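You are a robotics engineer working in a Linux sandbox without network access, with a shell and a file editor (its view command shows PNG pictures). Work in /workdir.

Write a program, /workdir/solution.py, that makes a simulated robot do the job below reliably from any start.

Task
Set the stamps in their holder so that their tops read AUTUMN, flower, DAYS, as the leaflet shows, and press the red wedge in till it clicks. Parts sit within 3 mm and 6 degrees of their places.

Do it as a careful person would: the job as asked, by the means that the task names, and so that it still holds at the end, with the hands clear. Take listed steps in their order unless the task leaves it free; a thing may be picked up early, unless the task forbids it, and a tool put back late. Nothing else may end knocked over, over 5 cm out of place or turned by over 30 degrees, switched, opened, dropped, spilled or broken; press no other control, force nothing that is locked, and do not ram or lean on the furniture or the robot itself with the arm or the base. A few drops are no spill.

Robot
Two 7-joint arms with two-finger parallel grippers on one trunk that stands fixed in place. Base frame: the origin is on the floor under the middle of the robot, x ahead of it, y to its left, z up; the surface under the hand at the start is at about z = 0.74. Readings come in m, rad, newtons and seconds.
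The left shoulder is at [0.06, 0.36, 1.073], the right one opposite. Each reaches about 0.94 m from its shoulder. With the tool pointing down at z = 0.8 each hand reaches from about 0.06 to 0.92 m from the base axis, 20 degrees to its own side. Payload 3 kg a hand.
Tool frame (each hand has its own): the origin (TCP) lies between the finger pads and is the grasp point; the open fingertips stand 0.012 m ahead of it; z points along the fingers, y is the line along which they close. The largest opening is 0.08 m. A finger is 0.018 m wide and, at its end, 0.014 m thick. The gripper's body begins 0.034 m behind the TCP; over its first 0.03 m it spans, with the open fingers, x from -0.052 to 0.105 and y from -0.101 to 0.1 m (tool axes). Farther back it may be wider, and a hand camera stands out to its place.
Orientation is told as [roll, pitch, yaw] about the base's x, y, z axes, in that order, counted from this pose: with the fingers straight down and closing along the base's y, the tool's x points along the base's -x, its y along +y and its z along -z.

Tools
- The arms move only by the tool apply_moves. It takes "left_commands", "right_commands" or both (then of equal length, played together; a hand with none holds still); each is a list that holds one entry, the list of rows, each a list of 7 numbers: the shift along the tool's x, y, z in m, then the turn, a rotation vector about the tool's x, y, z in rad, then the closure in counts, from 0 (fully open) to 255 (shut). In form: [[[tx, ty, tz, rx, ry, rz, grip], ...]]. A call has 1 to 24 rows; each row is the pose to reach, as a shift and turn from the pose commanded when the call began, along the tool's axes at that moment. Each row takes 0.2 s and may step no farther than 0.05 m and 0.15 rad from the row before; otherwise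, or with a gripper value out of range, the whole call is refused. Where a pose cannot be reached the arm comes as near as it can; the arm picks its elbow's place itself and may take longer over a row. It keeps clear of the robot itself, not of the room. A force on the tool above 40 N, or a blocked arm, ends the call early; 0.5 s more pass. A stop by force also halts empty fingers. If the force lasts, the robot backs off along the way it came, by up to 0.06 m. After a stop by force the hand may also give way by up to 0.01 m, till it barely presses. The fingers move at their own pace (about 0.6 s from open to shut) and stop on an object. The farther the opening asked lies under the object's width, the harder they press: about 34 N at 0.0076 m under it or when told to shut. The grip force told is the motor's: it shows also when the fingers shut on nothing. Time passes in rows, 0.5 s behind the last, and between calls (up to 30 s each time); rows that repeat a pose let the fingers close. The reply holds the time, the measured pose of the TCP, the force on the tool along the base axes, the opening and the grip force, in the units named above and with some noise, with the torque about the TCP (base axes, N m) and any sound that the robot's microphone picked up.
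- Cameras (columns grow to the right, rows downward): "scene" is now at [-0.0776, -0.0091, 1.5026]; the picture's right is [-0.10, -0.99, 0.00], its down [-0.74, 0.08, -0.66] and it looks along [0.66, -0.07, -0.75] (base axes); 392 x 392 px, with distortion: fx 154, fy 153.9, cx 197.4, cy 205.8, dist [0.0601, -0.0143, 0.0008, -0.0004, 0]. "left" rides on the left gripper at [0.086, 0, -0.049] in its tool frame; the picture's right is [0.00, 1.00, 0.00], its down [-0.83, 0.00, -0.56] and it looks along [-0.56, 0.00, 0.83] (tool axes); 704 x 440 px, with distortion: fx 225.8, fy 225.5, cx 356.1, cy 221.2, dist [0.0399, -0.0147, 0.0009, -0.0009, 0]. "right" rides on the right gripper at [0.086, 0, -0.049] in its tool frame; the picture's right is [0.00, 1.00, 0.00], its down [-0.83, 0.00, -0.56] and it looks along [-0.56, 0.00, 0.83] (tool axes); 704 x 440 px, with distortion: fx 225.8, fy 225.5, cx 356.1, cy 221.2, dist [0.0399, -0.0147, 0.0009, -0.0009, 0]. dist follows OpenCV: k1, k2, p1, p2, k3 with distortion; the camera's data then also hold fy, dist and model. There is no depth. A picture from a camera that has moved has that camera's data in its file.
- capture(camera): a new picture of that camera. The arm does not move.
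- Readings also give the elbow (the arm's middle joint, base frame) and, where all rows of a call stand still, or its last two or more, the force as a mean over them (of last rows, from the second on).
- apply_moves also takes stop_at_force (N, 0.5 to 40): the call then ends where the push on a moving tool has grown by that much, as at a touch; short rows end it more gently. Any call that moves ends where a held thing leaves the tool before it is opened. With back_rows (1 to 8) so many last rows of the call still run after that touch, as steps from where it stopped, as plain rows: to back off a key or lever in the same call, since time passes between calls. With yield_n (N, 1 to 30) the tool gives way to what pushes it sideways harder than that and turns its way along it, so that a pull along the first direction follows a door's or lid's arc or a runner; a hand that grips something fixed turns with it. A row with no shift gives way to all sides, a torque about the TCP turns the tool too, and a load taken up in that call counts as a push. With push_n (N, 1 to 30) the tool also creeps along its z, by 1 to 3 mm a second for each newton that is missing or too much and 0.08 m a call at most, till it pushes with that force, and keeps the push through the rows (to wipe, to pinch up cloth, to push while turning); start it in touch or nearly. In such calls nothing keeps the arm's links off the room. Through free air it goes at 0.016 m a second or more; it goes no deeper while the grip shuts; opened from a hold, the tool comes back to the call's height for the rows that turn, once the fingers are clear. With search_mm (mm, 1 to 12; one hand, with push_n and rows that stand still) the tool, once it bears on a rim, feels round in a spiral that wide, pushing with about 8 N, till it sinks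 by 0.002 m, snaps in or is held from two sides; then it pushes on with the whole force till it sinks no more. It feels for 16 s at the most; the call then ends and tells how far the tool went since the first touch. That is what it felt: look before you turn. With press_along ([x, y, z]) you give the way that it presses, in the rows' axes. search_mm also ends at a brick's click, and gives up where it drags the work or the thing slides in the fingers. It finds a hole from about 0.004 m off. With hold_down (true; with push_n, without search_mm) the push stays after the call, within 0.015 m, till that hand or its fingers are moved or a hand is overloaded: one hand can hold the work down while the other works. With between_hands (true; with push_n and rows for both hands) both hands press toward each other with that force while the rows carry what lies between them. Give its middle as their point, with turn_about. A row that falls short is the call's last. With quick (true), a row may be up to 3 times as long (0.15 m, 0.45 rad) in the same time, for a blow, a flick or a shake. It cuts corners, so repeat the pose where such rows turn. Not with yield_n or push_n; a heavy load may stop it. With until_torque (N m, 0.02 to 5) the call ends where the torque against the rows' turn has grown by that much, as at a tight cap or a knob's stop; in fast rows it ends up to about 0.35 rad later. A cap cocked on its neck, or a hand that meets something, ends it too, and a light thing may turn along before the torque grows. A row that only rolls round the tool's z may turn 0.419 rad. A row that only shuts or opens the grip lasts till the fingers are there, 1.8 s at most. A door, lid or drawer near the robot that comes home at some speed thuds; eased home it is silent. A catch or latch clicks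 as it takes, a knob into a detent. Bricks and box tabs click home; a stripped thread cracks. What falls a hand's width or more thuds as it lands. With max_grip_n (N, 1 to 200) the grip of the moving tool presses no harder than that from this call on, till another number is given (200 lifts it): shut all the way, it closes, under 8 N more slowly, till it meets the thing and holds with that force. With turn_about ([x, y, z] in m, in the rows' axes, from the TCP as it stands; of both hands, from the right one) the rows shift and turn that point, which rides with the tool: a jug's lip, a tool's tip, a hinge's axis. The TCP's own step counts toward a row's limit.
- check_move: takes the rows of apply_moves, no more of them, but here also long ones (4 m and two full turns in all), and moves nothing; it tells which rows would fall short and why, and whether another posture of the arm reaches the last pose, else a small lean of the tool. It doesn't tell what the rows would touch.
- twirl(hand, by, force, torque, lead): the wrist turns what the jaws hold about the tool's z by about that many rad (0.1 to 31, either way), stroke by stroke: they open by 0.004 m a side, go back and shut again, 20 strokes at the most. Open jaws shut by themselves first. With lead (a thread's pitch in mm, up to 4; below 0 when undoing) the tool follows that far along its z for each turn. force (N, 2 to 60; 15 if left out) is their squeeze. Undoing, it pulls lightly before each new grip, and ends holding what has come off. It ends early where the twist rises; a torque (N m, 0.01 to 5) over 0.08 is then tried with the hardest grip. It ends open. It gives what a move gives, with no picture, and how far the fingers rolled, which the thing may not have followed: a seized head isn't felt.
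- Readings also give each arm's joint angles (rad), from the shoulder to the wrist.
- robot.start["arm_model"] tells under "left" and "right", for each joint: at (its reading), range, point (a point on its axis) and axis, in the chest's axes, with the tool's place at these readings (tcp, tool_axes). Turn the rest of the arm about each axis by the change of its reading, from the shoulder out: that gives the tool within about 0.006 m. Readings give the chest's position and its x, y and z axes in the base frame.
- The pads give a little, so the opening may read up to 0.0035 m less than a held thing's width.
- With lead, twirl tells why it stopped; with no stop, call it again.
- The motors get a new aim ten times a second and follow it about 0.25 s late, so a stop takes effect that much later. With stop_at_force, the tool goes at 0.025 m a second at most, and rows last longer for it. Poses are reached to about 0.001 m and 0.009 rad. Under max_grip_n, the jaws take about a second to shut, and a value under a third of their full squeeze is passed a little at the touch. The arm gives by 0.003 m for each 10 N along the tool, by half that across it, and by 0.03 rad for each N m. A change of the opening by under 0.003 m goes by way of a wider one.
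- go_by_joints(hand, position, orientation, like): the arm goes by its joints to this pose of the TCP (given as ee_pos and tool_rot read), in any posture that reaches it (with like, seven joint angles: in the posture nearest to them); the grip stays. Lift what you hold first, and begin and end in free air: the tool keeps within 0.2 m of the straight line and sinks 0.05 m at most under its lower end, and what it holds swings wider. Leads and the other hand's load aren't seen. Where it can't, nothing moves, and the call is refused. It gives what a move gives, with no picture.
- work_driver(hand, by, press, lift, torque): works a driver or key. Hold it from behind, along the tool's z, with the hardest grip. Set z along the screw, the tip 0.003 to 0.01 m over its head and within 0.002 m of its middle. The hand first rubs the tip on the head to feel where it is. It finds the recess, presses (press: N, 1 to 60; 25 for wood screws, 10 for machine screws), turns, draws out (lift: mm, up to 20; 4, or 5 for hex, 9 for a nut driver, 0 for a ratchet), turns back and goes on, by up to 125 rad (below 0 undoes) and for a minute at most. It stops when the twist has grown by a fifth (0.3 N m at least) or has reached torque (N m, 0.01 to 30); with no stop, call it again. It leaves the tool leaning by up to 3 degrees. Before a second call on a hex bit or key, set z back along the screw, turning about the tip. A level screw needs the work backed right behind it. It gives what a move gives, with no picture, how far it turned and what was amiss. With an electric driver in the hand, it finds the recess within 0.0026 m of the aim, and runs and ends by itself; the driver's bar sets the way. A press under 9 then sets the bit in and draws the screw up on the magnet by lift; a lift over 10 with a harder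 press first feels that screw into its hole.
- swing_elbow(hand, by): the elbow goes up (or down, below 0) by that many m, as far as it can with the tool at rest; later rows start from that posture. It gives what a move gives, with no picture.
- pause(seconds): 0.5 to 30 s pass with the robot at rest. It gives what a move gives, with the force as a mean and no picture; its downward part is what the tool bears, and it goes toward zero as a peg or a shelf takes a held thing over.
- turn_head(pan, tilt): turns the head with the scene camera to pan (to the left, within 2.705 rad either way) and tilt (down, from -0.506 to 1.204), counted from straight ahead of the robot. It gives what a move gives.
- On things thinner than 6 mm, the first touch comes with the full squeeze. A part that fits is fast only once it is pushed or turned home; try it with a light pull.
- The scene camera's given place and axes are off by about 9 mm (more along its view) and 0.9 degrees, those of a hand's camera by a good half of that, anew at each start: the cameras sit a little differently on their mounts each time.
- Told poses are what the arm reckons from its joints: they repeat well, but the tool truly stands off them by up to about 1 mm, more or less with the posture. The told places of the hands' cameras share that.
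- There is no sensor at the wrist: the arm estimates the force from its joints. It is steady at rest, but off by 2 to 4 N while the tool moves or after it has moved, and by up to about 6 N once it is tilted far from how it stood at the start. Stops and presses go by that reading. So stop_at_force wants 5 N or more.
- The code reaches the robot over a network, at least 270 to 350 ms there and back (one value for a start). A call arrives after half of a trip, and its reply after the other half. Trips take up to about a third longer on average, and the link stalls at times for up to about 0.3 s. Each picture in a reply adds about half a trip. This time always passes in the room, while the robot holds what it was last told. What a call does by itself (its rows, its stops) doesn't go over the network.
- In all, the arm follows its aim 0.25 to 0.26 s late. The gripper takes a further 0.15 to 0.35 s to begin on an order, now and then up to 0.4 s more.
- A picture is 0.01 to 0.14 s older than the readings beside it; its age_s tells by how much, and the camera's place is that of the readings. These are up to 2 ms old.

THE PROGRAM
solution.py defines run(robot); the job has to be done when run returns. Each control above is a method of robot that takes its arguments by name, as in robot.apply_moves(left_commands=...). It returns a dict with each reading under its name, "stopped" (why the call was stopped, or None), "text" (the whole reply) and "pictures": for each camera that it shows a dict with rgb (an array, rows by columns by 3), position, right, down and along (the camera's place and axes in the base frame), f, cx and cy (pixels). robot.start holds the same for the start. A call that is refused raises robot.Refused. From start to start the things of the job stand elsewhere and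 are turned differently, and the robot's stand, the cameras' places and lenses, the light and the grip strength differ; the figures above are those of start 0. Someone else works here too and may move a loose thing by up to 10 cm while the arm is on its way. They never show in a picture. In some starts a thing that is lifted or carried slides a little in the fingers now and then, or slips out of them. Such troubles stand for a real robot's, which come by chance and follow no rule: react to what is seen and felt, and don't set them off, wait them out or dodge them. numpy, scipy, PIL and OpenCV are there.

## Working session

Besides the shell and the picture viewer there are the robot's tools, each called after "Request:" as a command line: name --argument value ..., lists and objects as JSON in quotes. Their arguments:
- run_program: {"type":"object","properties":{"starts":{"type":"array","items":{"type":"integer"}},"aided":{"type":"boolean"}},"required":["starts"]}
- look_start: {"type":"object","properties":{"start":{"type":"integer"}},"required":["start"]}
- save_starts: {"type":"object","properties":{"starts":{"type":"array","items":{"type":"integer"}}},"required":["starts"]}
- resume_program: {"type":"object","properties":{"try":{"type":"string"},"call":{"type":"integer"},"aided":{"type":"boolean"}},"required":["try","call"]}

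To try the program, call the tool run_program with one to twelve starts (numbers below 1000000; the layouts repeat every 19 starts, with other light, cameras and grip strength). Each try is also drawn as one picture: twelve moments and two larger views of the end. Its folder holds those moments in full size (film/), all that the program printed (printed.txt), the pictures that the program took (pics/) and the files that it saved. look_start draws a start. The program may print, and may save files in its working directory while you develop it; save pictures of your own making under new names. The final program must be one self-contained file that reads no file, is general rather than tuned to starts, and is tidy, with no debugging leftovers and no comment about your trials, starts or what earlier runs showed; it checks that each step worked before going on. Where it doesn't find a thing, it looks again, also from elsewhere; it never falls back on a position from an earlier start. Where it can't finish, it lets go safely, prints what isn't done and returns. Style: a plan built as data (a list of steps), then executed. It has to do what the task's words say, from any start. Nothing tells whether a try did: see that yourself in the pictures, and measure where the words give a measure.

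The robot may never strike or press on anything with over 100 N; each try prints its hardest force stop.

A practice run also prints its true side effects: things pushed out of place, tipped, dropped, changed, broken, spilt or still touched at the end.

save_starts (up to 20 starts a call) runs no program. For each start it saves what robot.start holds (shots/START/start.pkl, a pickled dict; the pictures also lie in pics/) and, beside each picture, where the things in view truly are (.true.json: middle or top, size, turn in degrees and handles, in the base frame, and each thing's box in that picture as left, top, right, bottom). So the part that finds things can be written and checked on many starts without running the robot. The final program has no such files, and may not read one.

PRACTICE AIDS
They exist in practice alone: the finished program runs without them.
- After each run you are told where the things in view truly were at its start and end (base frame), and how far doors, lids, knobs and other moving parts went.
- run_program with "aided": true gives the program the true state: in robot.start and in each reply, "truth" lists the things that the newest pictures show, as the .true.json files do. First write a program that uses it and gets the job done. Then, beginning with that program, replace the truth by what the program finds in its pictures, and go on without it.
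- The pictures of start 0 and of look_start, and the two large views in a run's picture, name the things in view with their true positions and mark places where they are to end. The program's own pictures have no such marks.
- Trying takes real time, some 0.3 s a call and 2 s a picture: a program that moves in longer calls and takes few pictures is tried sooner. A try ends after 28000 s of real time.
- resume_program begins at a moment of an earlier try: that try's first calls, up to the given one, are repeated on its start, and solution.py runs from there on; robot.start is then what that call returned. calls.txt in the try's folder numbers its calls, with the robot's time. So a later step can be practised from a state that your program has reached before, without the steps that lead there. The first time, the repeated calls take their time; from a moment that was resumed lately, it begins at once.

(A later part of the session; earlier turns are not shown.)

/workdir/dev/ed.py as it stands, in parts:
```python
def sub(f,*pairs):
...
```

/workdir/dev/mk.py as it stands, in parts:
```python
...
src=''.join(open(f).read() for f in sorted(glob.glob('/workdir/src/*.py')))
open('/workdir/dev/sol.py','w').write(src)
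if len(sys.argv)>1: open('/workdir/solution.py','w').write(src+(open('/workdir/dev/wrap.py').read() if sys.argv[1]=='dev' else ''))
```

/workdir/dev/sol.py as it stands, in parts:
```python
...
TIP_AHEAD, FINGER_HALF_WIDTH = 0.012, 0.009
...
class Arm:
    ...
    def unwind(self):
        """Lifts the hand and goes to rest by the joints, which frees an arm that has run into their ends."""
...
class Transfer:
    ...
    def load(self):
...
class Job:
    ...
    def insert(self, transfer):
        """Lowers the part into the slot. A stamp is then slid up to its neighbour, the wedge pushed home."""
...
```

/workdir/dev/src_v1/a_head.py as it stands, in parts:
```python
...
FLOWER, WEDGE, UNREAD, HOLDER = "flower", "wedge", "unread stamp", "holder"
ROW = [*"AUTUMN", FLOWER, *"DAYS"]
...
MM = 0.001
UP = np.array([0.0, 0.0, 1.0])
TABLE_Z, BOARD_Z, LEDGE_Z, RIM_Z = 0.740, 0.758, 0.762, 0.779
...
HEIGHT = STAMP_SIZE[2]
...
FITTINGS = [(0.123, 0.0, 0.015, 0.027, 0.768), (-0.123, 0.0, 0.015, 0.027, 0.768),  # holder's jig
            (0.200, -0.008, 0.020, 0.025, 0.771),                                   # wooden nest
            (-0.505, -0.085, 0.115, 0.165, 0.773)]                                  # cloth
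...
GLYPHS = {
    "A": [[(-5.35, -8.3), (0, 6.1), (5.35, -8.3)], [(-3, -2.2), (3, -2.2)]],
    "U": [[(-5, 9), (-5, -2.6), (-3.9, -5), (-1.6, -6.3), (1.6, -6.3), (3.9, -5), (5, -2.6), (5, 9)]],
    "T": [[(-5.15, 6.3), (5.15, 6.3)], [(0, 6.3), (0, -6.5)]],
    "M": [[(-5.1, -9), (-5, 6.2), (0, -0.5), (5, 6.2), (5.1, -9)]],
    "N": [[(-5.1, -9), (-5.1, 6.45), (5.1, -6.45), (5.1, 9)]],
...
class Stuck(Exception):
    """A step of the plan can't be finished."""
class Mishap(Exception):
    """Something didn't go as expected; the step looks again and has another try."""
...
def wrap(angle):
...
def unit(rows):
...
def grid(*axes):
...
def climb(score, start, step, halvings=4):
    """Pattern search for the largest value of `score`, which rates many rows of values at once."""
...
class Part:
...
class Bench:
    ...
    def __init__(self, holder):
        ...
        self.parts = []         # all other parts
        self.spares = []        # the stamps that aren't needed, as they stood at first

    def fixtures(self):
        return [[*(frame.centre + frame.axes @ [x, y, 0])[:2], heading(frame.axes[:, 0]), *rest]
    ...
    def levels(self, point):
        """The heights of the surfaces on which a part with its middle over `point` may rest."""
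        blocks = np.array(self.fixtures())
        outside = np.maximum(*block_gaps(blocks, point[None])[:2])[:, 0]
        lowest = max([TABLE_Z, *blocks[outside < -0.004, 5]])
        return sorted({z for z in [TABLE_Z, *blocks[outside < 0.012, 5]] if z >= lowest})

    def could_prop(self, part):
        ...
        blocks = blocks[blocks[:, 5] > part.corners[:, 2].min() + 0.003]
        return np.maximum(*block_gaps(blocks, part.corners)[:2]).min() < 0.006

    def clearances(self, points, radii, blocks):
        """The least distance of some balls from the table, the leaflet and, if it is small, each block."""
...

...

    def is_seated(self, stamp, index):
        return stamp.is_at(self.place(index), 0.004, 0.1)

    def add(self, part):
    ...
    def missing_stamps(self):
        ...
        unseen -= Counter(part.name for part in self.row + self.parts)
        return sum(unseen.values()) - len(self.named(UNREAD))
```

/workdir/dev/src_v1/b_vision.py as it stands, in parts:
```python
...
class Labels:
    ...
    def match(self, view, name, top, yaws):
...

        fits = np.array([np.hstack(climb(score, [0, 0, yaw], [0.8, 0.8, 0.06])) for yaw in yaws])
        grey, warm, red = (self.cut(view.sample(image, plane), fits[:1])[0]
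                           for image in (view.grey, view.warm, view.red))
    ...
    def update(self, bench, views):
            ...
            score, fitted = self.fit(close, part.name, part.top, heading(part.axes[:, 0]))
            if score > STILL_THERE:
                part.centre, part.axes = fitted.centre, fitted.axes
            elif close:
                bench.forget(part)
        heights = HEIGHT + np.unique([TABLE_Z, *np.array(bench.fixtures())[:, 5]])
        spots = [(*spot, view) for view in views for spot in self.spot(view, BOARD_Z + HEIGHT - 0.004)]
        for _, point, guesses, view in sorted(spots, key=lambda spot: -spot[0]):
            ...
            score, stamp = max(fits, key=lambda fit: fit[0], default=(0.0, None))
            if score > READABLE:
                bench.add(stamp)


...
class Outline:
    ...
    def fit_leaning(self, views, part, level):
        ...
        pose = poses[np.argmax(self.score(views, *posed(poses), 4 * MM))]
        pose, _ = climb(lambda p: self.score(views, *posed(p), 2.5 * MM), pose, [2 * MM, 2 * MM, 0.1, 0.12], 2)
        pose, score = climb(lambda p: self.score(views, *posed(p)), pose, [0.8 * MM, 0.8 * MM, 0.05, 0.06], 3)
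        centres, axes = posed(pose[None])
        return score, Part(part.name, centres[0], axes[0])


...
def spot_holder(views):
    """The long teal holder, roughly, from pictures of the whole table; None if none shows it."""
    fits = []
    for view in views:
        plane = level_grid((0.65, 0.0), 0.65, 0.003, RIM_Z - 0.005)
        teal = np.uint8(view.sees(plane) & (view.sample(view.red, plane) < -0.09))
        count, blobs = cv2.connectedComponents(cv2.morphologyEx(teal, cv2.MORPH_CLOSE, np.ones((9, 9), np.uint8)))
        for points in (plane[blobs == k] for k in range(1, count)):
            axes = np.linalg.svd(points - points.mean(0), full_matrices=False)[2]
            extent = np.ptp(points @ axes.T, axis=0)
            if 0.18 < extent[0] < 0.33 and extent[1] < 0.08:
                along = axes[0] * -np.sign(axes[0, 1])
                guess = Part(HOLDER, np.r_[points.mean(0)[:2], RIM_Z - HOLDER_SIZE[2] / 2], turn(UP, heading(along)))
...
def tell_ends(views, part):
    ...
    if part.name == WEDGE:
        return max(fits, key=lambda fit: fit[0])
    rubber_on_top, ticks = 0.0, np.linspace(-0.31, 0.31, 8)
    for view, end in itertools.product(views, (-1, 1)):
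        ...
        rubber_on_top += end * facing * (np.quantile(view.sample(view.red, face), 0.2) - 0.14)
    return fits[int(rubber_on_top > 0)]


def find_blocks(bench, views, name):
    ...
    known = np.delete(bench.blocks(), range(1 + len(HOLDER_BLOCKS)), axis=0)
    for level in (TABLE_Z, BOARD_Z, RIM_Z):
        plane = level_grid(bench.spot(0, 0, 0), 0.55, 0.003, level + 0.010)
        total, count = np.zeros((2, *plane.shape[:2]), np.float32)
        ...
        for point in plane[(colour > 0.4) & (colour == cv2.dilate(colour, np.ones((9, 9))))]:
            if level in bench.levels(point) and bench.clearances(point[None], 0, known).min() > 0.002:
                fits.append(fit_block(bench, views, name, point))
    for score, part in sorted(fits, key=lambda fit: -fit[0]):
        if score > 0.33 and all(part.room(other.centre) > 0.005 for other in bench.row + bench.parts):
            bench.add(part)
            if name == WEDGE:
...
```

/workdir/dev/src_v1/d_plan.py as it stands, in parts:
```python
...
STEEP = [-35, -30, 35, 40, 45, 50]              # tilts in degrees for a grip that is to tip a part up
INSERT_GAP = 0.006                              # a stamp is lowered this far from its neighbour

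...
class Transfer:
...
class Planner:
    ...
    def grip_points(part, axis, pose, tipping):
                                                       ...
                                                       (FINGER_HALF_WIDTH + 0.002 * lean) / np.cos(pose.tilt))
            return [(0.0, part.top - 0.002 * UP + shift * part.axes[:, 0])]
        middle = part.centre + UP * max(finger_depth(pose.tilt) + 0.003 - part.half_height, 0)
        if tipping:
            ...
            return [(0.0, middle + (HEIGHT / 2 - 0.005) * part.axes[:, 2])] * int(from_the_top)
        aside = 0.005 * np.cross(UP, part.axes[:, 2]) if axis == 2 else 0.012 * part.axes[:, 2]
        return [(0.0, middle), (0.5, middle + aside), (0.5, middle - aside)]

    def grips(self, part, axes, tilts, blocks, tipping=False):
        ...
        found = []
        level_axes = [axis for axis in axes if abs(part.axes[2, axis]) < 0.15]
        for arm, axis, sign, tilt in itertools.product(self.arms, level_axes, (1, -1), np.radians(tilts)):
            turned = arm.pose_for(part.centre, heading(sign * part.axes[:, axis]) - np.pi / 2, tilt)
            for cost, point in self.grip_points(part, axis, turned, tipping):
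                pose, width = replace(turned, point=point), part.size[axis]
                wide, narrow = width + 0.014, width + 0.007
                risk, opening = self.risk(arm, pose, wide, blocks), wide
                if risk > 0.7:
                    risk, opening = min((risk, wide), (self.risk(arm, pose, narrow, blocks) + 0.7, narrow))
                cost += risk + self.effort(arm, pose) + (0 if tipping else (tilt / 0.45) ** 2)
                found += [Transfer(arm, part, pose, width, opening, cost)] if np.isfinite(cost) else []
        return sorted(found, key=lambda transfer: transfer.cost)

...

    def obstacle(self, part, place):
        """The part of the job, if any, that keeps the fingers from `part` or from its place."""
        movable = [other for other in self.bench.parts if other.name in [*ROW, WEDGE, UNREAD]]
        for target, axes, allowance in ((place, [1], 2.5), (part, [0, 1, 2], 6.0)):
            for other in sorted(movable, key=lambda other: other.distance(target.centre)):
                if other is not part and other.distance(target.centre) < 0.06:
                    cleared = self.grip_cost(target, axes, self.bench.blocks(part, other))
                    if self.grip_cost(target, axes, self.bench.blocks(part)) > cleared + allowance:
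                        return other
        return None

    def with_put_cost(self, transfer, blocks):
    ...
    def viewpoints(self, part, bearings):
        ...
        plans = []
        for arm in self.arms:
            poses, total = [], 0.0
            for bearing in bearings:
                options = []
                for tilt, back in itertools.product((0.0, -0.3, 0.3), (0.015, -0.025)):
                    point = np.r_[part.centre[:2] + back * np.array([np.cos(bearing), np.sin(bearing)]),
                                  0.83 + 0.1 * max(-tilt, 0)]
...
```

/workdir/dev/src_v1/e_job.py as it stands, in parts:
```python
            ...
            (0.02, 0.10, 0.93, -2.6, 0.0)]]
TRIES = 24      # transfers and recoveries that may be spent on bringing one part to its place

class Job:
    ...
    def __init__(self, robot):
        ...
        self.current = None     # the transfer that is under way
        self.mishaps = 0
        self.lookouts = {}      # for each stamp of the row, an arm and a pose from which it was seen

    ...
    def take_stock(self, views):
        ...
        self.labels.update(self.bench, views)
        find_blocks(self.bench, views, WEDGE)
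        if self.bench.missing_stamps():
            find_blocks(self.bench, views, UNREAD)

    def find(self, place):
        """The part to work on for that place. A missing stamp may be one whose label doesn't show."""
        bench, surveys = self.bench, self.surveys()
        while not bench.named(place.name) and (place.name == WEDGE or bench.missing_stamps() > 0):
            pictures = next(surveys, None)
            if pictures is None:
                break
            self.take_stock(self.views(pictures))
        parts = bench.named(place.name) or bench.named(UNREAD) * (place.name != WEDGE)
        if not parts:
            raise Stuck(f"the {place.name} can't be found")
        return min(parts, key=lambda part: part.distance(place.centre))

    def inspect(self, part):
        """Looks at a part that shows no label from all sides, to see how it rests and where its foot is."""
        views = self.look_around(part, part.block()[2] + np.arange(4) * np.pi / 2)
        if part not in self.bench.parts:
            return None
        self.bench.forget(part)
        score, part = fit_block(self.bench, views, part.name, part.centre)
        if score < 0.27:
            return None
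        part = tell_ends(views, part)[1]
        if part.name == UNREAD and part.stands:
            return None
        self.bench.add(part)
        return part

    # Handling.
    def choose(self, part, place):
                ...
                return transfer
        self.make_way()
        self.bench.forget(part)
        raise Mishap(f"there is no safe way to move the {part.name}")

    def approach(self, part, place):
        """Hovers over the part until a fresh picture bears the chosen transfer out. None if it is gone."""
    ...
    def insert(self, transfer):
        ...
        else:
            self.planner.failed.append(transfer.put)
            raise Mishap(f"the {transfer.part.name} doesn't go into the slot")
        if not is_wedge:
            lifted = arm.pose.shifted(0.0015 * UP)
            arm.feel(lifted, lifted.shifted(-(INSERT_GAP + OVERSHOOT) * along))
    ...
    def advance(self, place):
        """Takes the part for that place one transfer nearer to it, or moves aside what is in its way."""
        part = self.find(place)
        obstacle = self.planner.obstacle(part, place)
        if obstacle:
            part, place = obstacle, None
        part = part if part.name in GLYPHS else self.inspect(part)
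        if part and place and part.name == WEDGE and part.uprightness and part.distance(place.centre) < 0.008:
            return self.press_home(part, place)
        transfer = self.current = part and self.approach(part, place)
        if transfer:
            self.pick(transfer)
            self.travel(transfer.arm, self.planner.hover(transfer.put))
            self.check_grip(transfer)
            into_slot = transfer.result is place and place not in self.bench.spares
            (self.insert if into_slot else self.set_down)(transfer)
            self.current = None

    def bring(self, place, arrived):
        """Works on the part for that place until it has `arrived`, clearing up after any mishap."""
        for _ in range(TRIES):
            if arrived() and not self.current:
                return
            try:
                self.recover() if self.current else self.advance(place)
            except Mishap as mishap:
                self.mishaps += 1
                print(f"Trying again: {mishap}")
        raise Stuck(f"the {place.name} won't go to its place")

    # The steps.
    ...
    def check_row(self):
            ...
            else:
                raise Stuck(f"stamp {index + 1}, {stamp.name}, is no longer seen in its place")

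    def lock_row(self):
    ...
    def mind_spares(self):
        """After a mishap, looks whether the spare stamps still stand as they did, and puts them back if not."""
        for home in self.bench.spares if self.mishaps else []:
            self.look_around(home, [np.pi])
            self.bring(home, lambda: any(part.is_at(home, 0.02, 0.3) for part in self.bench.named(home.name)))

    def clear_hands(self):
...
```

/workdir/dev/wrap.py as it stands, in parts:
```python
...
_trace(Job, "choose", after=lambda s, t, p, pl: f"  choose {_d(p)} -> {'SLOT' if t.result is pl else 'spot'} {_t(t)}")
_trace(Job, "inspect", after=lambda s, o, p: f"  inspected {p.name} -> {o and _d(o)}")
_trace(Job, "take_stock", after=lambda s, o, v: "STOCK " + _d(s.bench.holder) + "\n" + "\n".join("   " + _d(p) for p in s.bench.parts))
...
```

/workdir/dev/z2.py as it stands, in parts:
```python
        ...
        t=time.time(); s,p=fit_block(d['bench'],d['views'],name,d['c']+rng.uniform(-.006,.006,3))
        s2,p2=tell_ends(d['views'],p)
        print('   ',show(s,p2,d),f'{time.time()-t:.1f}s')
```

```bash
cd /workdir && cat > /tmp/e.py <<'E'
import sys; sys.path.insert(0,'/workdir/dev')
from ed import sub
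sub('src/a_head.py',
("        return np.maximum(*block_gaps(blocks, part.corners)[:2]).min() < 0.006\n",
 "        return (np.maximum(*block_gaps(blocks, part.corners)[:2]) < 0.006).any()\n"))
sub('src/b_vision.py',
("""        pose, _ = climb(lambda p: self.score(views, *posed(p), 2.5 * MM), pose, [2 * MM, 2 * MM, 0.1, 0.12], 2)
        pose, score = climb(lambda p: self.score(views, *posed(p)), pose, [0.8 * MM, 0.8 * MM, 0.05, 0.06], 3)
        centres, axes = posed(pose[None])
        return score, Part(part.name, centres[0], axes[0])
""","""        pose, score = climb(lambda p: self.score(views, *posed(p), 2.5 * MM), pose, [2 * MM, 2 * MM, 0.1, 0.12], 2)
        centres, axes = posed(pose[None])
        return score, Part(part.name, centres[0], axes[0])

    def fit_freely(self, views, part):
        \"\"\"Shifts and turns the part every way, whatever it rests on: (score, fitted part).\"\"\"
        def moved(poses):
            return part.centre + poses[:, :3], Rotation.from_rotvec(poses[:, 3:]).as_matrix() @ part.axes

        step = np.repeat([MM, 0.06], 3)
        pose, _ = climb(lambda p: self.score(views, *moved(p), 2.5 * MM), np.zeros(6), 2 * step, 2)
        pose, score = climb(lambda p: self.score(views, *moved(p)), pose, 0.8 * step, 3)
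        centres, axes = moved(pose[None])
        return score, Part(part.name, centres[0], axes[0])
"""),
("""    fits = []
    for level in bench.levels(point) if views else []:
        for axes in [np.eye(3)] + LYING:
            guess = Part(name, point, axes)
            guess.centre = np.r_[point[:2], level + guess.half_height]
            fits.append(OUTLINES[name].fit(views, guess, 0.008, np.radians(range(0, 180, 20))))
        for axes in EDGES_ALONG_Y:
            score, part = OUTLINES[name].fit_leaning(views, Part(name, point, axes), level)
            fits += [(score - 0.05, part)] if part.leans and bench.could_prop(part) else []
    return""","""    outline, fits, leaning = OUTLINES[name], [], []
    for level in bench.levels(point) if views else []:
        for axes in [np.eye(3)] + LYING:
            guess = Part(name, point, axes)
            guess.centre = np.r_[point[:2], level + guess.half_height]
            fits.append(outline.fit(views, guess, 0.008, np.radians(range(0, 180, 20))))
        leaning += [outline.fit_leaning(views, Part(name, point, axes), level) for axes in EDGES_ALONG_Y]
    for _, guess in sorted(leaning, key=lambda fit: -fit[0])[:3]:
        if bench.could_prop(guess):
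            score, part = outline.fit_freely(views, guess)
            fits += [(score - 0.05, part)] if part.leans else []
    return"""))
E
python3 /tmp/e.py && python3 dev/mk.py && python3 dev/z2.py
```

```text
015_start12 flower [0.705 0.103 0.78 ] 0.0 90
    0.71 err [-0.2  0.4  0. ] tilt 90 z-row [-0.71 -0.7  -0.  ] along [-0. -0.  1.] 5.7s
    0.71 err [-0.   0.4  0.1] tilt 90 z-row [ 0.71  0.7  -0.  ] along [-0.  0.  1.] 4.5s
015_start12 wedge [0.71  0.038 0.787] 82.0 130
    0.42 err [ 0.7  2.8 -0.6] tilt 54 z-row [0.24 0.78 0.58] along [-0.96  0.08  0.29] 2.6s
    0.42 err [ 0.8  2.8 -0.7] tilt 54 z-row [0.24 0.77 0.59] along [-0.96  0.08  0.28] 4.6s
015_start13 flower [0.71  0.089 0.786] -90.0 51
    0.57 err [ 0.7 -0.6 -0.4] tilt 49 z-row [-0.01  0.76  0.65] along [-1.   -0.06  0.05] 4.7s
    0.57 err [ 0.5 -0.6 -0.6] tilt 49 z-row [-0.02  0.76  0.65] along [-1.   -0.06  0.04] 4.0s
015_start13 U [0.7   0.039 0.787] -93.0 45
    0.48 err [ 0.6 -0.9 -1.4] tilt 47 z-row [0.13 0.72 0.68] along [ 0.99 -0.09 -0.1 ] 4.4s
    0.51 err [ 0.7 -1.6 -1.7] tilt 46 z-row [0.08 0.72 0.69] along [ 0.99 -0.   -0.12] 6.1s
015_start13 wedge [ 0.811 -0.026  0.754] 0.0 61
    0.30 err [0.6 1.  2. ] tilt 68 z-row [-0.91  0.19  0.37] along [-0.04  0.85 -0.53] 2.4s
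    0.29 err [-0.2  1.  -0.4] tilt 60 z-row [-0.81  0.29  0.5 ] along [-0.    0.87 -0.5 ] 2.3s
015_start15 N [ 0.673 -0.062  0.776] 90.0 180
    0.48 err [-0.1  1.3  0. ] tilt nan z-row [-0.  0. -1.] along [ 1.   -0.02 -0.  ] 3.3s
    0.48 err [-0.1  1.3  0. ] tilt nan z-row [-0.  0. -1.] along [ 1.   -0.02 -0.  ] 3.8s
015_start16 flower [0.704 0.048 0.776] 5.0 90
    0.55 err [-1.4 -0.3  0.4] tilt 92 z-row [-0.22  0.97 -0.04] along [-0.09  0.02  1.  ] 4.4s
    0.54 err [-1.3 -0.9  0.5] tilt 83 z-row [-0.26  0.96  0.12] along [-0.08 -0.14  0.99] 4.7s
015_start16 S [ 0.703 -0.034  0.78 ] 0.0 90
    0.71 err [-0.9  1.9  0.4] tilt 89 z-row [-0.65  0.76  0.02] along [-0.02  0.01 -1.  ] 4.8s
    0.71 err [-0.9  1.7  0.4] tilt 89 z-row [-0.65  0.76  0.01] along [-0.02  0.   -1.  ] 5.3s/workdir/dev/z2.py:6: RuntimeWarning: invalid value encountered in arccos
  return f"{s:.2f} err {np.round((p.centre-d['c'])*1e3,1)} tilt {np.degrees(np.arccos(p.axes[2,2])):.0f} z-row {np.round(p.axes[2],2)} along {np.round(A[0],2)}"
```

```bash
cd /workdir && cat dev/y4.py dev/u4.py dev/ed.py; python3 - <<'E'
import pickle,glob,numpy as np
for h in ('left','right'):
    Q=[]
    for f in sorted(glob.glob('/workdir/runs/01[345]_start*/rec.pkl')):
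        for m,kw,rep in pickle.load(open(f,'rb')):
            if m=='apply_moves' and h+'_commands' in kw and abs(np.array(rep[h+'_ee_pos'])-[.35,.5 if h=='left' else -.5,1]).max()<.01: Q.append(rep[h+'_joint angles'])
    print(h,len(Q)); print(np.round(np.percentile(Q,[0,5,25,50,75,95,100],axis=0),2))
E
```

```text
# survey reading + false losses, over recorded runs
import sys,time
import rp
from rp import *
import importlib
if sys.argv[1]=='old':
    import sol_old; Labels.fit=sol_old.Labels.fit
tot=Counter()
for run in sys.argv[2:]:
    run=run.split('/')[-1]
    rec,P,bench,L=setup(run,all=False)
    T={}
    for p in [{'truth':rec[0][2]['truth']}]+P:
        for t in p['truth'] or []:
            if t['name'].startswith(('letter','flower')) and t['tilt']==0: T[tuple(np.round(t['centre'],2))]=t
    t0=time.process_time(); L.update(bench,bench.views); dt=time.process_time()-t0
    miss=[];false=[];lo=1;hi=0
    for t in T.values():
        if not any(p.name==nm(t['name']) and np.linalg.norm(p.centre-t['centre'])<.004 and (abs(np.cos(heading(p.axes[:,0])-np.radians(t['yaw']))) if p.name in REVERSIBLE else np.cos(heading(p.axes[:,0])-np.radians(t['yaw'])))>.995 for p in bench.parts): miss.append(nm(t['name']))
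        s=L.fit(bench.views,nm(t['name']),np.array(t['centre'])+[0,0,.018],np.radians(t['yaw']))[0]; lo=min(lo,s or 1)
    for p in bench.parts:
        if not any(p.name==nm(t['name']) and np.linalg.norm(p.centre-t['centre'])<.004 for t in T.values()): false.append((p.name,p.centre.round(3).tolist()))
    print(run,'miss',miss,'false',false,f'lo {lo:.3f} cpu {dt:.1f}',flush=True)
import sys,time,glob,json; sys.path.insert(0,'/workdir/dev')
from rp import *
class Fake:
    start={'chest position':[0,0,1.073]}
    for n,s in (('left',1),('right',-1)): start.update({n+'_ee_pos':[.35,.5*s,1.],n+'_tool_rot':[0,0,0],n+'_width':.08})
def truth(s):
    T={}
    for f in glob.glob(f'/workdir/shots/{s}/**/*.true.json',recursive=True):
        d=json.load(open(f)); d=d if isinstance(d,list) else d['things']
        for t in d: T[(t['name'],tuple(t['centre']))]=t
    return list(T.values())
def mk(s,flip=0,dx=0):
    T=truth(s); hb=[np.array(t['centre'])-o for t in T for k,o in (('board',0),('letter r',[.01,-.15,0]),('letter o',[-.1,.15,0]),('letter e',[-.045,.26,0])) if k in t['name']][0]
    b=Bench(Part(HOLDER,np.r_[hb[0]+.075+dx,hb[1],.7685],turn(UP,-np.pi/2)))
    for t in T:
        if not t['name'].startswith(('letter','flower','locking')): continue
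        n,c,yaw=nm(t['name']),np.array(t['centre'],float),t['yaw']; ax=turn(UP,np.radians(yaw))
        if t['tilt']>5:
            h=round((c[2]-.74)*2,3)
            ax=ax@turn([1,0,0],np.pi/2) if h>.021 else turn(UP,np.radians(yaw-90 if n!='wedge' else yaw-40))@LYING[0]
            if flip: ax=ax@END_FOR_END
        b.parts.append(Part(n,c+[dx,0,0],ax))
    return b
def sim(s,flip,dx):
    b=mk(s,flip,dx); arms=[Arm(Fake,n) for n in SIDES]; P=Planner(b,arms); o=[]; t0=time.time()
    for i in range(12):
        pl=b.place(i); w=''
        if not b.named(pl.name): b.row.append(pl); continue
        for k in range(5):
            part=min(b.named(pl.name),key=lambda p:p.distance(pl.centre))
            ob=P.obstacle(part,pl)
            if ob: part=ob; w+='['+ob.name+']'
            t=next(P.transfers(part,None if ob else pl),None)
            if t is None: break
            w+=f"{'' if t.result is pl else '~' if t.result.uprightness==part.uprightness else '^'}{t.arm.name[0]}{np.degrees(t.pick.tilt):.0f}{'' if abs(t.put.tilt-t.pick.tilt)<.01 else '>%.0f'%np.degrees(t.put.tilt)}({t.cost:.0f})"
            b.forget(part)
            if t.result is pl: break
            b.add(t.result)
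        if t is None or t.result is not pl: w+='FAIL'; b.forget(t.result if t else part)
        b.row.append(pl); o.append(pl.name[0]+':'+w)
    print(s,' '.join(o),'%.0fs'%(time.time()-t0),flush=True)
if __name__=='__main__':
    for s in ([int(a) for a in sys.argv[3:]] or range(19)): sim(s,int(sys.argv[1]),float(sys.argv[2])*MM)
def sub(f,*pairs):
    f='/workdir/'+f; s=open(f).read()
    for a,b in pairs:
        assert s.count(a)==1,(f,a,s.count(a))
        s=s.replace(a,b)
    open(f,'w').write(s)
left 222
[[-2.66 -1.31 -0.96  2.76 -1.    0.91 -1.27]
 [-2.63 -1.08  0.05  2.78 -0.92  0.92 -1.15]
 [-2.61 -0.69  0.39  2.79 -0.86  0.95 -0.69]
 [-1.46 -0.64  1.    2.8   0.03  1.23 -0.47]
 [-0.82  1.06  2.16  2.85  0.31  1.28  0.23]
 [-0.49  1.14  2.18  2.86  0.87  1.36  0.29]
 [ 0.5   1.27  2.21  2.87  1.03  1.5   0.35]]
right 239
[[-2.68 -1.42 -1.1   2.75 -1.08  0.91 -1.17]
 [-2.61 -1.27 -1.07  2.77 -1.01  0.92 -1.06]
 [-1.35 -0.9  -0.32  2.79 -0.88  0.94 -0.67]
 [-0.77 -0.67  0.34  2.82 -0.19  1.08 -0.31]
 [-0.15 -0.64  0.91  2.86  0.28  1.29  0.25]
 [ 0.68  1.13  2.16  2.86  0.77  1.49  0.37]
 [ 0.76  1.37  2.22  2.87  0.91  1.6   0.42]]
```

```bash
cd /workdir && cat > /tmp/e.py <<'E'
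import sys; sys.path.insert(0,'/workdir/dev')
from ed import sub
sub('src/a_head.py',
("""        self.spares = []        # the stamps that aren't needed, as they stood at first
""","""        self.spares = []        # the stamps that aren't needed, as they stood at first
        self.phantoms = []      # what was taken for a part until it was looked at closely
"""),
("""        blocks = np.array(self.fixtures())
        outside =""","""        blocks = self.blocks(*self.parts)
        outside ="""),
("""    def clearances(self, points""","""    def has_room_for(self, stamp):
        \"\"\"Whether a stamp standing like that keeps out of the holder's walls and the other fixtures.\"\"\"
        ticks = np.linspace(-0.5, 0.5, 5)
        foot = stamp.centre + grid(ticks, ticks, [-0.5]) * (stamp.size - 0.007) @ stamp.axes.T
        return self.clearances(foot, 0, np.array(self.fixtures())).min() > 0

    def is_on_holder(self, part):
        return self.holder.room(part.centre) < 0

    def clearances(self, points"""),
("""    def is_seated(self, stamp, index):
        return stamp.is_at(self.place(index), 0.004, 0.1)
""","""    def extend_row(self):
        \"\"\"Counts to the row the stamps that have been seen in their places at its end. Returns its length.\"\"\"
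        for place in map(self.place, range(len(self.row), len(ROW))):
            seated = [stamp for stamp in self.named(place.name) if stamp.is_at(place, 0.004, 0.1)]
            if not seated:
                break
            self.row.append(seated[0])
            self.forget(seated[0])
        return len(self.row)
"""),
("""        return sum(unseen.values()) - len(self.named(UNREAD))
""","""        return max(sum(unseen.values()) - len(self.named(UNREAD)), 0)

    def is_complete(self):
        return not self.missing_stamps() and any(part.name == WEDGE for part in self.row + self.parts)
"""))
sub('src/b_vision.py',
("""        fits = np.array([np.hstack(climb(score, [0, 0, yaw], [0.8, 0.8, 0.06])) for yaw in yaws])
""","""        starts = [max(zip(score(poses), poses), key=lambda start: start[0])[1]
                  for poses in (grid((0, -2, 2), (0, -2, 2), [yaw]) for yaw in yaws)]
        fits = np.array([np.hstack(climb(score, start, [0.8, 0.8, 0.06])) for start in starts])
"""),
("""            if score > STILL_THERE:
""","""            if score > STILL_THERE and bench.has_room_for(fitted):
"""),
("""        heights = HEIGHT + np.unique([TABLE_Z, *np.array(bench.fixtures())[:, 5]])
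""","""        heights = HEIGHT + np.unique([TABLE_Z, BOARD_Z, LEDGE_Z, *np.array(FITTINGS)[:, 4]])
"""),
("""            if score > READABLE:
                bench.add(stamp)
""","""            if score > READABLE and bench.has_room_for(stamp):
                bench.add(stamp)
            elif score > READABLE and all(part.room(stamp.centre) > 0.005 for part in bench.row + bench.parts):
                bench.add(replace(stamp, name=UNREAD))      # it can't be standing straight there
"""),
("""    for level in (TABLE_Z, BOARD_Z, RIM_Z):
""","""    for level in (TABLE_Z, BOARD_Z, RIM_Z, LEDGE_Z + HEIGHT):
"""),
("""        if score > 0.33 and all(part.room(other.centre) > 0.005 for other in bench.row + bench.parts):
""","""        beside = [other for other in bench.row + bench.parts + bench.phantoms if other.top[2] > part.centre[2]]
        if score > 0.33 and all(part.room(other.centre) > 0.005 for other in beside):
"""),
("""            if level in bench.levels(point) and bench""","""            if np.isclose(bench.levels(point), level).any() and bench"""))
sub('src/d_plan.py',
("""        aside = 0.005 * np.cross(UP, part.axes[:, 2]) if axis == 2 else 0.012 * part.axes[:, 2]
        return [(0.0, middle), (0.5, middle + aside), (0.5, middle - aside)]
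""","""        face = part.centre + FACE_GRID * np.delete(part.size, axis) @ np.delete(part.axes, axis, 1).T
        options = []
        for aside, rise in GRIP_OFFSETS:
            point = middle + aside * unit(np.cross(UP, part.axes[:, axis])) + rise * UP
            x, _, z = ((face - point) @ pose.axes).T
            overlap = np.mean((abs(x) < FINGER_HALF_WIDTH) & (abs(z) < TIP_AHEAD)) * np.delete(part.size, axis).prod()
            if overlap > 80 * MM ** 2:
                options.append((40 * np.hypot(aside, rise) + max(2 - overlap / (100 * MM ** 2), 0) * 3, point))
        return sorted(options, key=lambda option: option[0])
"""),
("""INSERT_GAP =""","""GRIP_OFFSETS = grid(np.arange(-0.02, 0.021, 0.004), np.arange(0, 0.017, 0.004))    # aside and up from the middle
FACE_GRID = grid(*[np.linspace(-0.475, 0.475, 20)] * 2)
INSERT_GAP ="""),
("""        level_axes = [axis for axis in axes if abs(part.axes[2, axis]) < 0.15]
""","""        slopes = abs(part.axes[2])
        level_axes = [axis for axis in axes if slopes[axis] < min(slopes.min() + 0.12, 0.45)]
"""),
("""            for cost, point in self.grip_points(part, axis, turned, tipping):
                pose, width = replace(turned, point=point), part.size[axis]
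                wide, narrow = width + 0.014, width + 0.007
                risk, opening = self.risk(arm, pose, wide, blocks), wide
                if risk > 0.7:
                    risk, opening = min((risk, wide), (self.risk(arm, pose, narrow, blocks) + 0.7, narrow))
                cost += risk + self.effort(arm, pose) + (0 if tipping else (tilt / 0.45) ** 2)
                found += [Transfer(arm, part, pose, width, opening, cost)] if np.isfinite(cost) else []
""","""            best = Transfer(arm, part, turned, part.size[axis], 0.0, np.inf)
            for cost, point in self.grip_points(part, axis, turned, tipping):
                pose = replace(turned, point=point)
                cost += self.effort(arm, pose) + (0 if tipping else (tilt / 0.45) ** 2)
                for extra, opening in ((0.0, best.width + 0.014), (0.7, best.width + 0.007)):
                    if cost + extra < best.cost:
                        total = cost + extra + self.risk(arm, pose, opening, blocks)
                        best = replace(best, pick=pose, opening=opening, cost=total) if total < best.cost else best
            found += [best] if np.isfinite(best.cost) else []
"""),
("""    def obstacle(self, part, place):
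        \"\"\"The part of the job, if any, that keeps the fingers from `part` or from its place.\"\"\"
        movable = [other for other in self.bench.parts if other.name in [*ROW, WEDGE, UNREAD]]
        for target, axes, allowance in ((place, [1], 2.5), (part, [0, 1, 2], 6.0)):
            for other in sorted(movable, key=lambda other: other.distance(target.centre)):
                if other is not part and other.distance(target.centre) < 0.06:
                    cleared = self.grip_cost(target, axes, self.bench.blocks(part, other))
                    if self.grip_cost(target, axes, self.bench.blocks(part)) > cleared + allowance:
                        return other
        return None
""","""    def obstacle(self, part, target, axes, allowance, movable):
        \"\"\"The one of the movable parts, if any, that keeps the fingers from having `part` at `target`.\"\"\"
        near = sorted((other for other in movable if other.distance(target.centre) < 0.06),
                      key=lambda other: other.distance(target.centre))
        cost = self.grip_cost(target, axes, self.bench.blocks(part)) if near else 0.0
        for count, other in enumerate(near if cost > allowance else [], 1):
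            if cost > self.grip_cost(target, axes, self.bench.blocks(part, *near[:count])) + allowance:
                return other
        return None

    def first_to_move(self, part, place):
        \"\"\"That part, or whatever has to be put aside before it can go to its place.\"\"\"
        bench = self.bench
        movable = [other for other in bench.parts if other.name in [*ROW, WEDGE, UNREAD] and other is not part]
        other = next(filter(bench.is_on_holder, movable), None) or self.obstacle(part, place, [1], 2.5, movable) or part
        while other:
            part, movable = other, [rest for rest in movable if rest is not other]
            other = self.obstacle(part, part, [0, 1, 2], 6.0, movable)
        if bench.is_on_holder(part) and part.name not in GLYPHS:
            if self.obstacle(part, part, [0, 1, 2], 20.0, bench.row[-3:]):
                return bench.row[-1]
        return part
"""))
sub('src/e_job.py',
("""    def find(self, place):
        \"\"\"The part to work on for that place. A missing stamp may be one whose label doesn't show.\"\"\"
        bench, surveys = self.bench, self.surveys()
        while not bench.named(place.name) and (place.name == WEDGE or bench.missing_stamps() > 0):
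            pictures = next(surveys, None)
            if pictures is None:
                break
            self.take_stock(self.views(pictures))
        parts = bench.named(place.name) or bench.named(UNREAD) * (place.name != WEDGE)
        if not parts:
            raise Stuck(f"the {place.name} can't be found")
        return min(parts, key=lambda part: part.distance(place.centre))
""","""    def search(self):
        \"\"\"Surveys the bench, and if need be again from elsewhere, until every part is accounted for.\"\"\"
        for pictures in self.surveys():
            self.take_stock(self.views(pictures))
            if self.bench.is_complete():
                break

    def find(self, place):
        \"\"\"The part to work on for that place. A missing stamp may be one whose label doesn't show.\"\"\"
        bench = self.bench
        parts = bench.named(place.name) or bench.named(UNREAD) * (place.name != WEDGE)
        return min(parts, key=lambda part: part.distance(place.centre), default=None)
"""))
E
python3 /tmp/e.py
```

```text
(no output)
```

```bash
cd /workdir && cat > /tmp/e.py <<'E'
import sys; sys.path.insert(0,'/workdir/dev')
from ed import sub
sub('src/a_head.py',
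("""        lowest = max([TABLE_Z, *blocks[outside < -0.004, 5]])
        return sorted({z for z in [TABLE_Z, *blocks[outside < 0.012, 5]] if z >= lowest})
""","""        lowest = max([TABLE_Z, *blocks[outside < -0.004, 5]])
        return sorted({round(z, 3) for z in [TABLE_Z, *blocks[outside < 0.012, 5]] if z >= lowest})
"""),
("""    def has_room_for(self, stamp):
        \"\"\"Whether a stamp standing like that keeps out of the holder's walls and the other fixtures.\"\"\"
        ticks = np.linspace(-0.5, 0.5, 5)
        foot = stamp.centre + grid(ticks, ticks, [-0.5]) * (stamp.size - 0.007) @ stamp.axes.T
        return self.clearances(foot, 0, np.array(self.fixtures())).min() > 0
""","""    def has_room_for(self, part):
        \"\"\"Whether a part that rests like that keeps out of the holder's walls and the other fixtures.\"\"\"
        core = part.centre + grid(*[np.linspace(-0.5, 0.5, 6)] * 3) * (part.size - 0.007) @ part.axes.T
        return self.clearances(core, 0, np.array(self.fixtures())).min() > 0
"""),
("""    def is_complete(self):
        return not self.missing_stamps() and any(part.name == WEDGE for part in self.row + self.parts)
""","""    def missing_wedge(self):
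        return all(part.name != WEDGE for part in self.row + self.parts)

    def missing(self):
        return self.missing_stamps() + self.missing_wedge()
"""))
sub('src/b_vision.py',
("""            fits.append(outline.fit(views, guess, 0.008, np.radians(range(0, 180, 20))))
""","""            score, part = outline.fit(views, guess, 0.008, np.radians(range(0, 180, 20)))
            fits += [(score, part)] if bench.has_room_for(part) else []
"""),
("""        beside = [other for other in bench.row + bench.parts + bench.phantoms if other.top[2] > part.centre[2]]
        if score > 0.33 and all(part.room(other.centre) > 0.005 for other in beside):
""","""        if score < 0.33:
            break
        beside = bench.parts + bench.phantoms + [other for other in bench.row if other.top[2] > part.centre[2]]
        if all(part.room(other.centre) > 0.005 for other in beside):
"""),
("np.isclose(bench.levels(point), level).any() and bench","round(level, 3) in bench.levels(point) and bench"))
sub('src/d_plan.py',
("""            return [(0.0, part.top - 0.002 * UP + shift * part.axes[:, 0])]
""","""            return [(cost, part.top + rise * UP + shift * part.axes[:, 0]) for cost, rise in ((0, -0.002), (5, 0.003))]
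"""),
("""        other = next(filter(bench.is_on_holder, movable), None) or self.obstacle(part, place, [1], 2.5, movable) or part
        while other:
            part, movable = other, [rest for rest in movable if rest is not other]
            other = self.obstacle(part, part, [0, 1, 2], 6.0, movable)
        if bench.is_on_holder(part) and part.name not in GLYPHS:
            if self.obstacle(part, part, [0, 1, 2], 20.0, bench.row[-3:]):
                return bench.row[-1]
        return part
""","""        spares = [other for other in bench.parts if other not in [part, *movable]]
        other = next(filter(bench.is_on_holder, movable), None) or self.obstacle(part, place, [1], 2.5, movable) or part
        while other:
            part, movable = other, [rest for rest in movable if rest is not other]
            other = self.obstacle(part, part, [0, 1, 2], 6.0, movable)
        # The row is undone, or a spare stamp touched, only where there is hardly another way.
        if bench.is_on_holder(part) and self.obstacle(part, part, [0, 1, 2], 15.0, bench.row[-3:]):
            return bench.row[-1]
        return self.obstacle(part, part, [0, 1, 2], 30.0, spares) or part
"""))
sub('src/e_job.py',
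("TRIES = 24      # transfers and recoveries that","TRIES = 40      # looks, transfers and recoveries that"),
("""        self.mishaps = 0
""","""        self.inspected = []     # the parts that were looked at from all sides since the last transfer
        self.unfound = 0        # how many parts the last search didn't turn up
        self.spares_at_risk = False
"""),
("""        find_blocks(self.bench, views, WEDGE)
        if""","""        if self.bench.missing_wedge():
            find_blocks(self.bench, views, WEDGE)
        if"""),
("""        for pictures in self.surveys():
            self.take_stock(self.views(pictures))
            if self.bench.is_complete():
                break
""","""        bench = self.bench
        for pictures in self.surveys():
            views = self.views(pictures)
            self.take_stock(views)
            if not bench.missing():
                break
        if bench.missing() and bench.phantoms:
            bench.phantoms = []
            self.take_stock(views)
        self.unfound = bench.missing()
"""),
("""        views = self.look_around(part, part.block()[2] + np.arange(4) * np.pi / 2)
        if part not in self.bench.parts:
            return None
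        self.bench.forget(part)
        score, part = fit_block(self.bench, views, part.name, part.centre)
        if score < 0.27:
            return None
        part = tell_ends(views, part)[1]
        if part.name == UNREAD and part.stands:
            return None
        self.bench.add(part)
        return part
""","""        bench, views = self.bench, self.look_around(part, part.block()[2] + np.arange(4) * np.pi / 2)
        if part not in bench.parts:
            return
        bench.forget(part)
        score, seen = fit_block(bench, views, part.name, part.centre)
        seen = tell_ends(views, seen) if score > 0.27 else None
        if not seen or seen.name == UNREAD and seen.stands and not bench.is_on_holder(seen):
            bench.phantoms.append(part)
        else:
            bench.add(seen)
            self.inspected.append(seen)
"""),
("""        self.make_way()
        self.bench.forget(part)
        raise Mishap(f"there is no safe""","""        self.make_way()
        for arm in self.arms:
            arm.unwind()
        self.bench.forget(part)
        raise Mishap(f"there is no safe"""),
("""            self.planner.failed.append(transfer.put)
            raise Mishap(f"the {transfer.part.name} doesn't go into the slot")
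""","""            self.planner.failed.append(transfer.put)
            del self.bench.row[-1:]     # it may have been shifted, so it is to be found anew
            raise Mishap(f"the {transfer.part.name} doesn't go into the slot")
"""),
("""        part = self.find(place)
        obstacle = self.planner.obstacle(part, place)
        if obstacle:
            part, place = obstacle, None
        part = part if part.name in GLYPHS else self.inspect(part)
        if part and place and part.name == WEDGE and part.uprightness and part.distance(place.centre) < 0.008:
            return self.press_home(part, place)
        transfer = self.current = part and self.approach(part, place)
        if transfer:
            self.pick(transfer)
            self.travel(transfer.arm, self.planner.hover(transfer.put))
            self.check_grip(transfer)
            into_slot = transfer.result is place and place not in self.bench.spares
            (self.insert if into_slot else self.set_down)(transfer)
            self.current = None

    def bring(self, place, arrived):
        \"\"\"Works on the part for that place until it has `arrived`, clearing up after any mishap.\"\"\"
        for _ in range(TRIES):
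            if arrived() and not self.current:
                return
            try:
                self.recover() if self.current else self.advance(place)
            except Mishap as mishap:
                self.mishaps += 1
                print(f"Trying again: {mishap}")
        raise Stuck(f"the {place.name} won't go to its place")
""","""        bench, wanted = self.bench, self.find(place)
        if not wanted or bench.missing() > self.unfound:
            self.search()
            if not self.find(place):
                raise Stuck(f"the {place.name} can't be found")
            return
        part = self.planner.first_to_move(wanted, place)
        if part.name not in GLYPHS and part not in self.inspected:
            self.inspect(part)
        elif (part.name == place.name == WEDGE and part.uprightness and not part.leans
              and part.distance(place.centre) < 0.008):
            self.press_home(part, place)
        else:
            self.transfer(part, place if part is wanted else None)

    def transfer(self, part, place):
        \"\"\"Picks the part up, and puts it in its place if it can go straight there, or else on a free spot.\"\"\"
        self.inspected = []
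        self.spares_at_risk |= any(spare.name == part.name for spare in self.bench.spares)
        if part in self.bench.row:
            self.bench.parts.append(self.bench.row.pop())
        transfer = self.current = self.approach(part, place)
        if transfer:
            self.pick(transfer)
            self.travel(transfer.arm, self.planner.hover(transfer.put))
            self.check_grip(transfer)
            into_slot = transfer.result is place and place not in self.bench.spares
            (self.insert if into_slot else self.set_down)(transfer)
            self.current = None

    def work_until(self, done, next_place):
        \"\"\"Brings parts to the places that `next_place` names, clearing up after any mishap.\"\"\"
        for _ in range(TRIES):
            if not self.current and done():
                return
            try:
                self.recover() if self.current else self.advance(next_place())
            except Mishap as mishap:
                self.spares_at_risk = True
                print(f"Trying again: {mishap}")
        raise Stuck(f"the {next_place().name} won't go to its place")
"""),
("""        bench = self.bench

        def seated():
            return [stamp for stamp in bench.named(ROW[index]) if bench.is_seated(stamp, index)]

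        self.bring(bench.next_place(), seated)
        bench.row.append(seated()[0])
        bench.forget(bench.row[-1])
""","""        self.work_until(lambda: self.bench.extend_row() > index, self.bench.next_place)
"""),
("""                raise Stuck(f"stamp {index + 1}, {stamp.name}, is no longer seen in its place")
""","""                print(f"Trying again: stamp {index + 1}, {stamp.name}, is no longer seen in its place")
                del bench.row[index:]
                break
        for index in range(len(bench.row), len(ROW)):
            self.set_stamp(index)
"""),
("""        for arm in self.arms:
            arm.clicked = False
        self.bring(self.bench.next_place(), lambda: any(arm.clicked for arm in self.arms))
        self.bench.parts = [part for part in self.bench.parts if part.name != WEDGE]
        self.bench.row.append(self.bench.next_place())
""","""        bench = self.bench
        for arm in self.arms:
            arm.clicked = False
        self.work_until(lambda: bench.extend_row() == len(ROW) and any(arm.clicked for arm in self.arms),
                        bench.next_place)
        bench.parts = [part for part in bench.parts if part.name != WEDGE]
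        bench.row.append(bench.next_place())
"""),
("""        for home in self.bench.spares if self.mishaps else []:
            self.look_around(home, [np.pi])
            self.bring(home, lambda: any(part.is_at(home, 0.02, 0.3) for part in self.bench.named(home.name)))
""","""        for home in self.bench.spares if self.spares_at_risk else []:
            self.look_around(home, [np.pi])
            self.work_until(lambda: any(part.is_at(home, 0.02, 0.3) for part in self.bench.named(home.name)),
                            lambda: home)
"""))
sub('src/b_vision.py',
("        return max(fits, key=lambda fit: fit[0])\n    rubber","        return max(fits, key=lambda fit: fit[0])[1]\n    rubber"),
("    return fits[int(rubber_on_top > 0)]\n","    return fits[int(rubber_on_top > 0)][1]\n"))
sub('dev/wrap.py',
("""_trace(Job, "inspect", after=lambda s, o, p: f"  inspected {p.name} -> {o and _d(o)}")""",
 """_trace(Job, "inspect", after=lambda s, o, p: f"  inspected {_d(p)} -> " + ("PHANTOM" if p in s.bench.phantoms else _d(s.inspected[-1]) + str(_r(s.inspected[-1].axes[2], 1, 2)) if s.inspected else "read"))"""))
sub('dev/u4.py',("            ob=P.obstacle(part,pl)\n","            ob=P.first_to_move(part,pl); ob=None if ob is part else ob\n"))
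E
python3 /tmp/e.py && python3 dev/mk.py && sed -i 's/s2,p2=tell_ends/p2=tell_ends/; s/np.arccos(p.axes\[2,2\])/np.arccos(np.clip(p.axes[2,2],-1,1))/' dev/z2.py && (timeout 550 python3 dev/u4.py 0 0 > /tmp/u4.txt 2>&1 &) ; timeout 550 python3 dev/y4.py new runs/013_start{57,58,60,63,64,67} runs/014_start{77,87}; cat /tmp/u4.txt
```

```text
013_start57 miss [] false [] lo 0.954 cpu 5.3
013_start58 miss [] false [] lo 0.936 cpu 6.7
013_start60 miss [] false [] lo 0.959 cpu 5.4
013_start63 miss [] false [] lo 0.967 cpu 6.4
013_start64 miss [] false [] lo 0.962 cpu 6.2
013_start67 miss [] false [] lo 0.965 cpu 5.8
014_start77 miss [] false [] lo 0.968 cpu 6.0
014_start87 miss [] false [] lo 0.950 cpu 5.5
0 A:~r0(1)l0(4) U:~r-26(3)l0(3) T:l0(4) U:r0(5) M:~l0(1)l0(4) N:r-10(6) f:~r0(2)^l45>-45(4)r0(4) D:^r35>-45(6)r0(4) A:r0(3) Y:~r-10(1)r0(3) S:r0(3) w:r0(2) 7s
1 A:~r-10(2)l0(3) U:~r0(1)l0(4) T:~r0(1)l0(4) U:l0(5) M:r0(4) N:r0(4) f:r0(4) D:r0(4) A:~l0(1)r0(3) Y:r0(3) S:~l-20(4)r0(3) w:r0(2) 3s
2 A:~l0(1)l0(3) U:l0(3) T:^r35>-45(6)l0(4) U:~r0(1)l0(3) M:l0(3) N:l0(3) f:~l0(1)l0(3) D:l0(3) A:l0(3) Y:l0(3) S:l0(3) w:l0(3) 4s
3 A:l0(4) U:~r0(1)l0(5) T:l0(6) U:~r0(2)^r45>-45(5)l0(6) M:~l0(1)^r-30>60(4)l-10(6) N:l-10(8) f:l-20(9) D:~l-30(4)r-23(10) A:~l0(1)r-20(8) Y:~r0(1)r-10(8) S:r-10(7) w:r-10(3) 7s
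4 A:l0(3) U:~r-20(2)l0(3) T:~r-10(1)l0(3) U:~r0(1)l0(3) M:l0(3) N:~r0(1)l0(3) f:l0(4) D:l0(4) A:l0(5) Y:r0(4) S:~r-23(2)r0(3) w:r0(2) 2s
5 A:~r10(1)~r0(1)l-20(7) U:~r0(1)l-23(9) T:r-20(9) U:[flower]~r-26(3)r-20(8) M:~l0(1)r-10(7) N:r-10(6) f:r0(5) D:r0(4) A:r0(4) Y:~r0(1)r0(4) S:r0(4) w:r-20(5) 3s
6 A:l0(3) U:~l-20(1)l0(3) T:l0(3) U:~r0(1)l0(3) M:~l0(1)l0(3) N:l0(3) f:~r0(1)l0(3) D:~r-10(2)l0(3) A:~l0(1)l0(4) Y:~r-10(1)l0(4) S:^r45>-45(4)l0(4) w:r0(2) 5s
7 A:~l0(1)l0(3) U:~l0(1)~l0(1)l0(3) T:l0(5) U:l0(3) M:l0(5) N:l0(4) f:l0(3) D:~l0(1)l0(3) A:~l0(1)^l40>-45(4)l0(4) Y:l0(6) S:~l0(1)l0(4) w:~r0(6)^l45>-45(4)r0(2) 6s
8 A:~l0(1)l0(3) U:~r0(0)l0(4) T:l0(4) U:~r0(1)l0(4) M:~l0(1)l0(4) N:r0(4) f:r0(3) D:~r0(1)r0(3) A:~l0(1)r0(3) Y:r0(5) S:r0(3) w:~r-20(2)r0(2) 6s
9 A:~l-10(1)l0(3) U:r0(4) T:~r-10(1)r0(3) U:r0(3) M:~r0(1)r0(3) N:~l0(0)r0(3) f:r0(3) D:~l0(1)r0(4) A:~l0(1)r0(4) Y:r0(3) S:r0(3) w:r0(1) 5s
10 A:l0(4) U:l0(5) T:l0(4) U:~r-10(1)l0(3) M:l0(3) N:l0(3) f:^l-30>55(4)l0(3) D:l0(3) A:l0(3) Y:l0(4) S:~r0(1)l0(3) w:l0(2) 2s
11 A:~l0(1)l0(3) U:l0(7) T:[N]~l-10(1)~l0(1)l0(3) U:~l0(1)l0(3) M:l0(3) N:l0(3) f:~r0(1)l0(3) D:~l0(1)l0(3) A:~l0(1)l0(4) Y:r-10(6) S:l0(6) w:r0(2) 4s
12 A:l0(3) U:l0(3) T:l0(3) U:~r0(1)l0(3) M:l0(3) N:l0(3) f:l0(4) D:~l-10(1)l0(3) A:l0(3) Y:l0(3) S:~l-10(2)r0(3) w:l0(2) 3s
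13 A:l0(3) U:l0(3) T:~r0(1)l0(3) U:l0(3) M:~l-10(1)l0(3) N:l0(3) f:l0(3) D:l0(3) A:~l0(1)l0(3) Y:r0(3) S:r0(3) w:r0(2) 3s
14 A:l0(3) U:~l-10(1)l0(3) T:l0(5) U:~r0(1)l0(3) M:l0(5) N:l0(3) f:~r0(4)^r45>-45(4)l0(3) D:l0(3) A:l0(3) Y:^r45>-45(4)l0(5) S:r0(4) w:l0(2) 6s
15 A:l0(3) U:l0(3) T:l0(5) U:~r0(1)r0(3) M:l0(3) N:r0(3) f:r0(3) D:r0(3) A:l0(4) Y:r0(3) S:r0(3) w:r0(2) 2s
16 A:l0(3) U:r0(5) T:r0(4) U:l0(5) M:l0(3) N:l0(3) f:l0(5) D:~l0(0)r0(3) A:l0(3) Y:r0(4) S:r0(4) w:~r-10(1)r0(2) 5s
17 A:l0(4) U:r0(4) T:~r0(1)r0(3) U:r0(4) M:~l0(1)l0(3) N:l0(3) f:r0(3) D:~l0(1)l0(3) A:~l0(0)r0(3) Y:r0(3) S:r0(4) w:r0(2) 4s
18 A:l-23(8) U:l0(5) T:l0(6) U:~r0(1)l0(6) M:l-10(7) N:l-10(8) f:^r35>-45(7)l-20(10) D:r-20(10) A:~l0(1)r-20(8) Y:r-10(8) S:~l0(1)r-10(6) w:r-10(4) 5s
```

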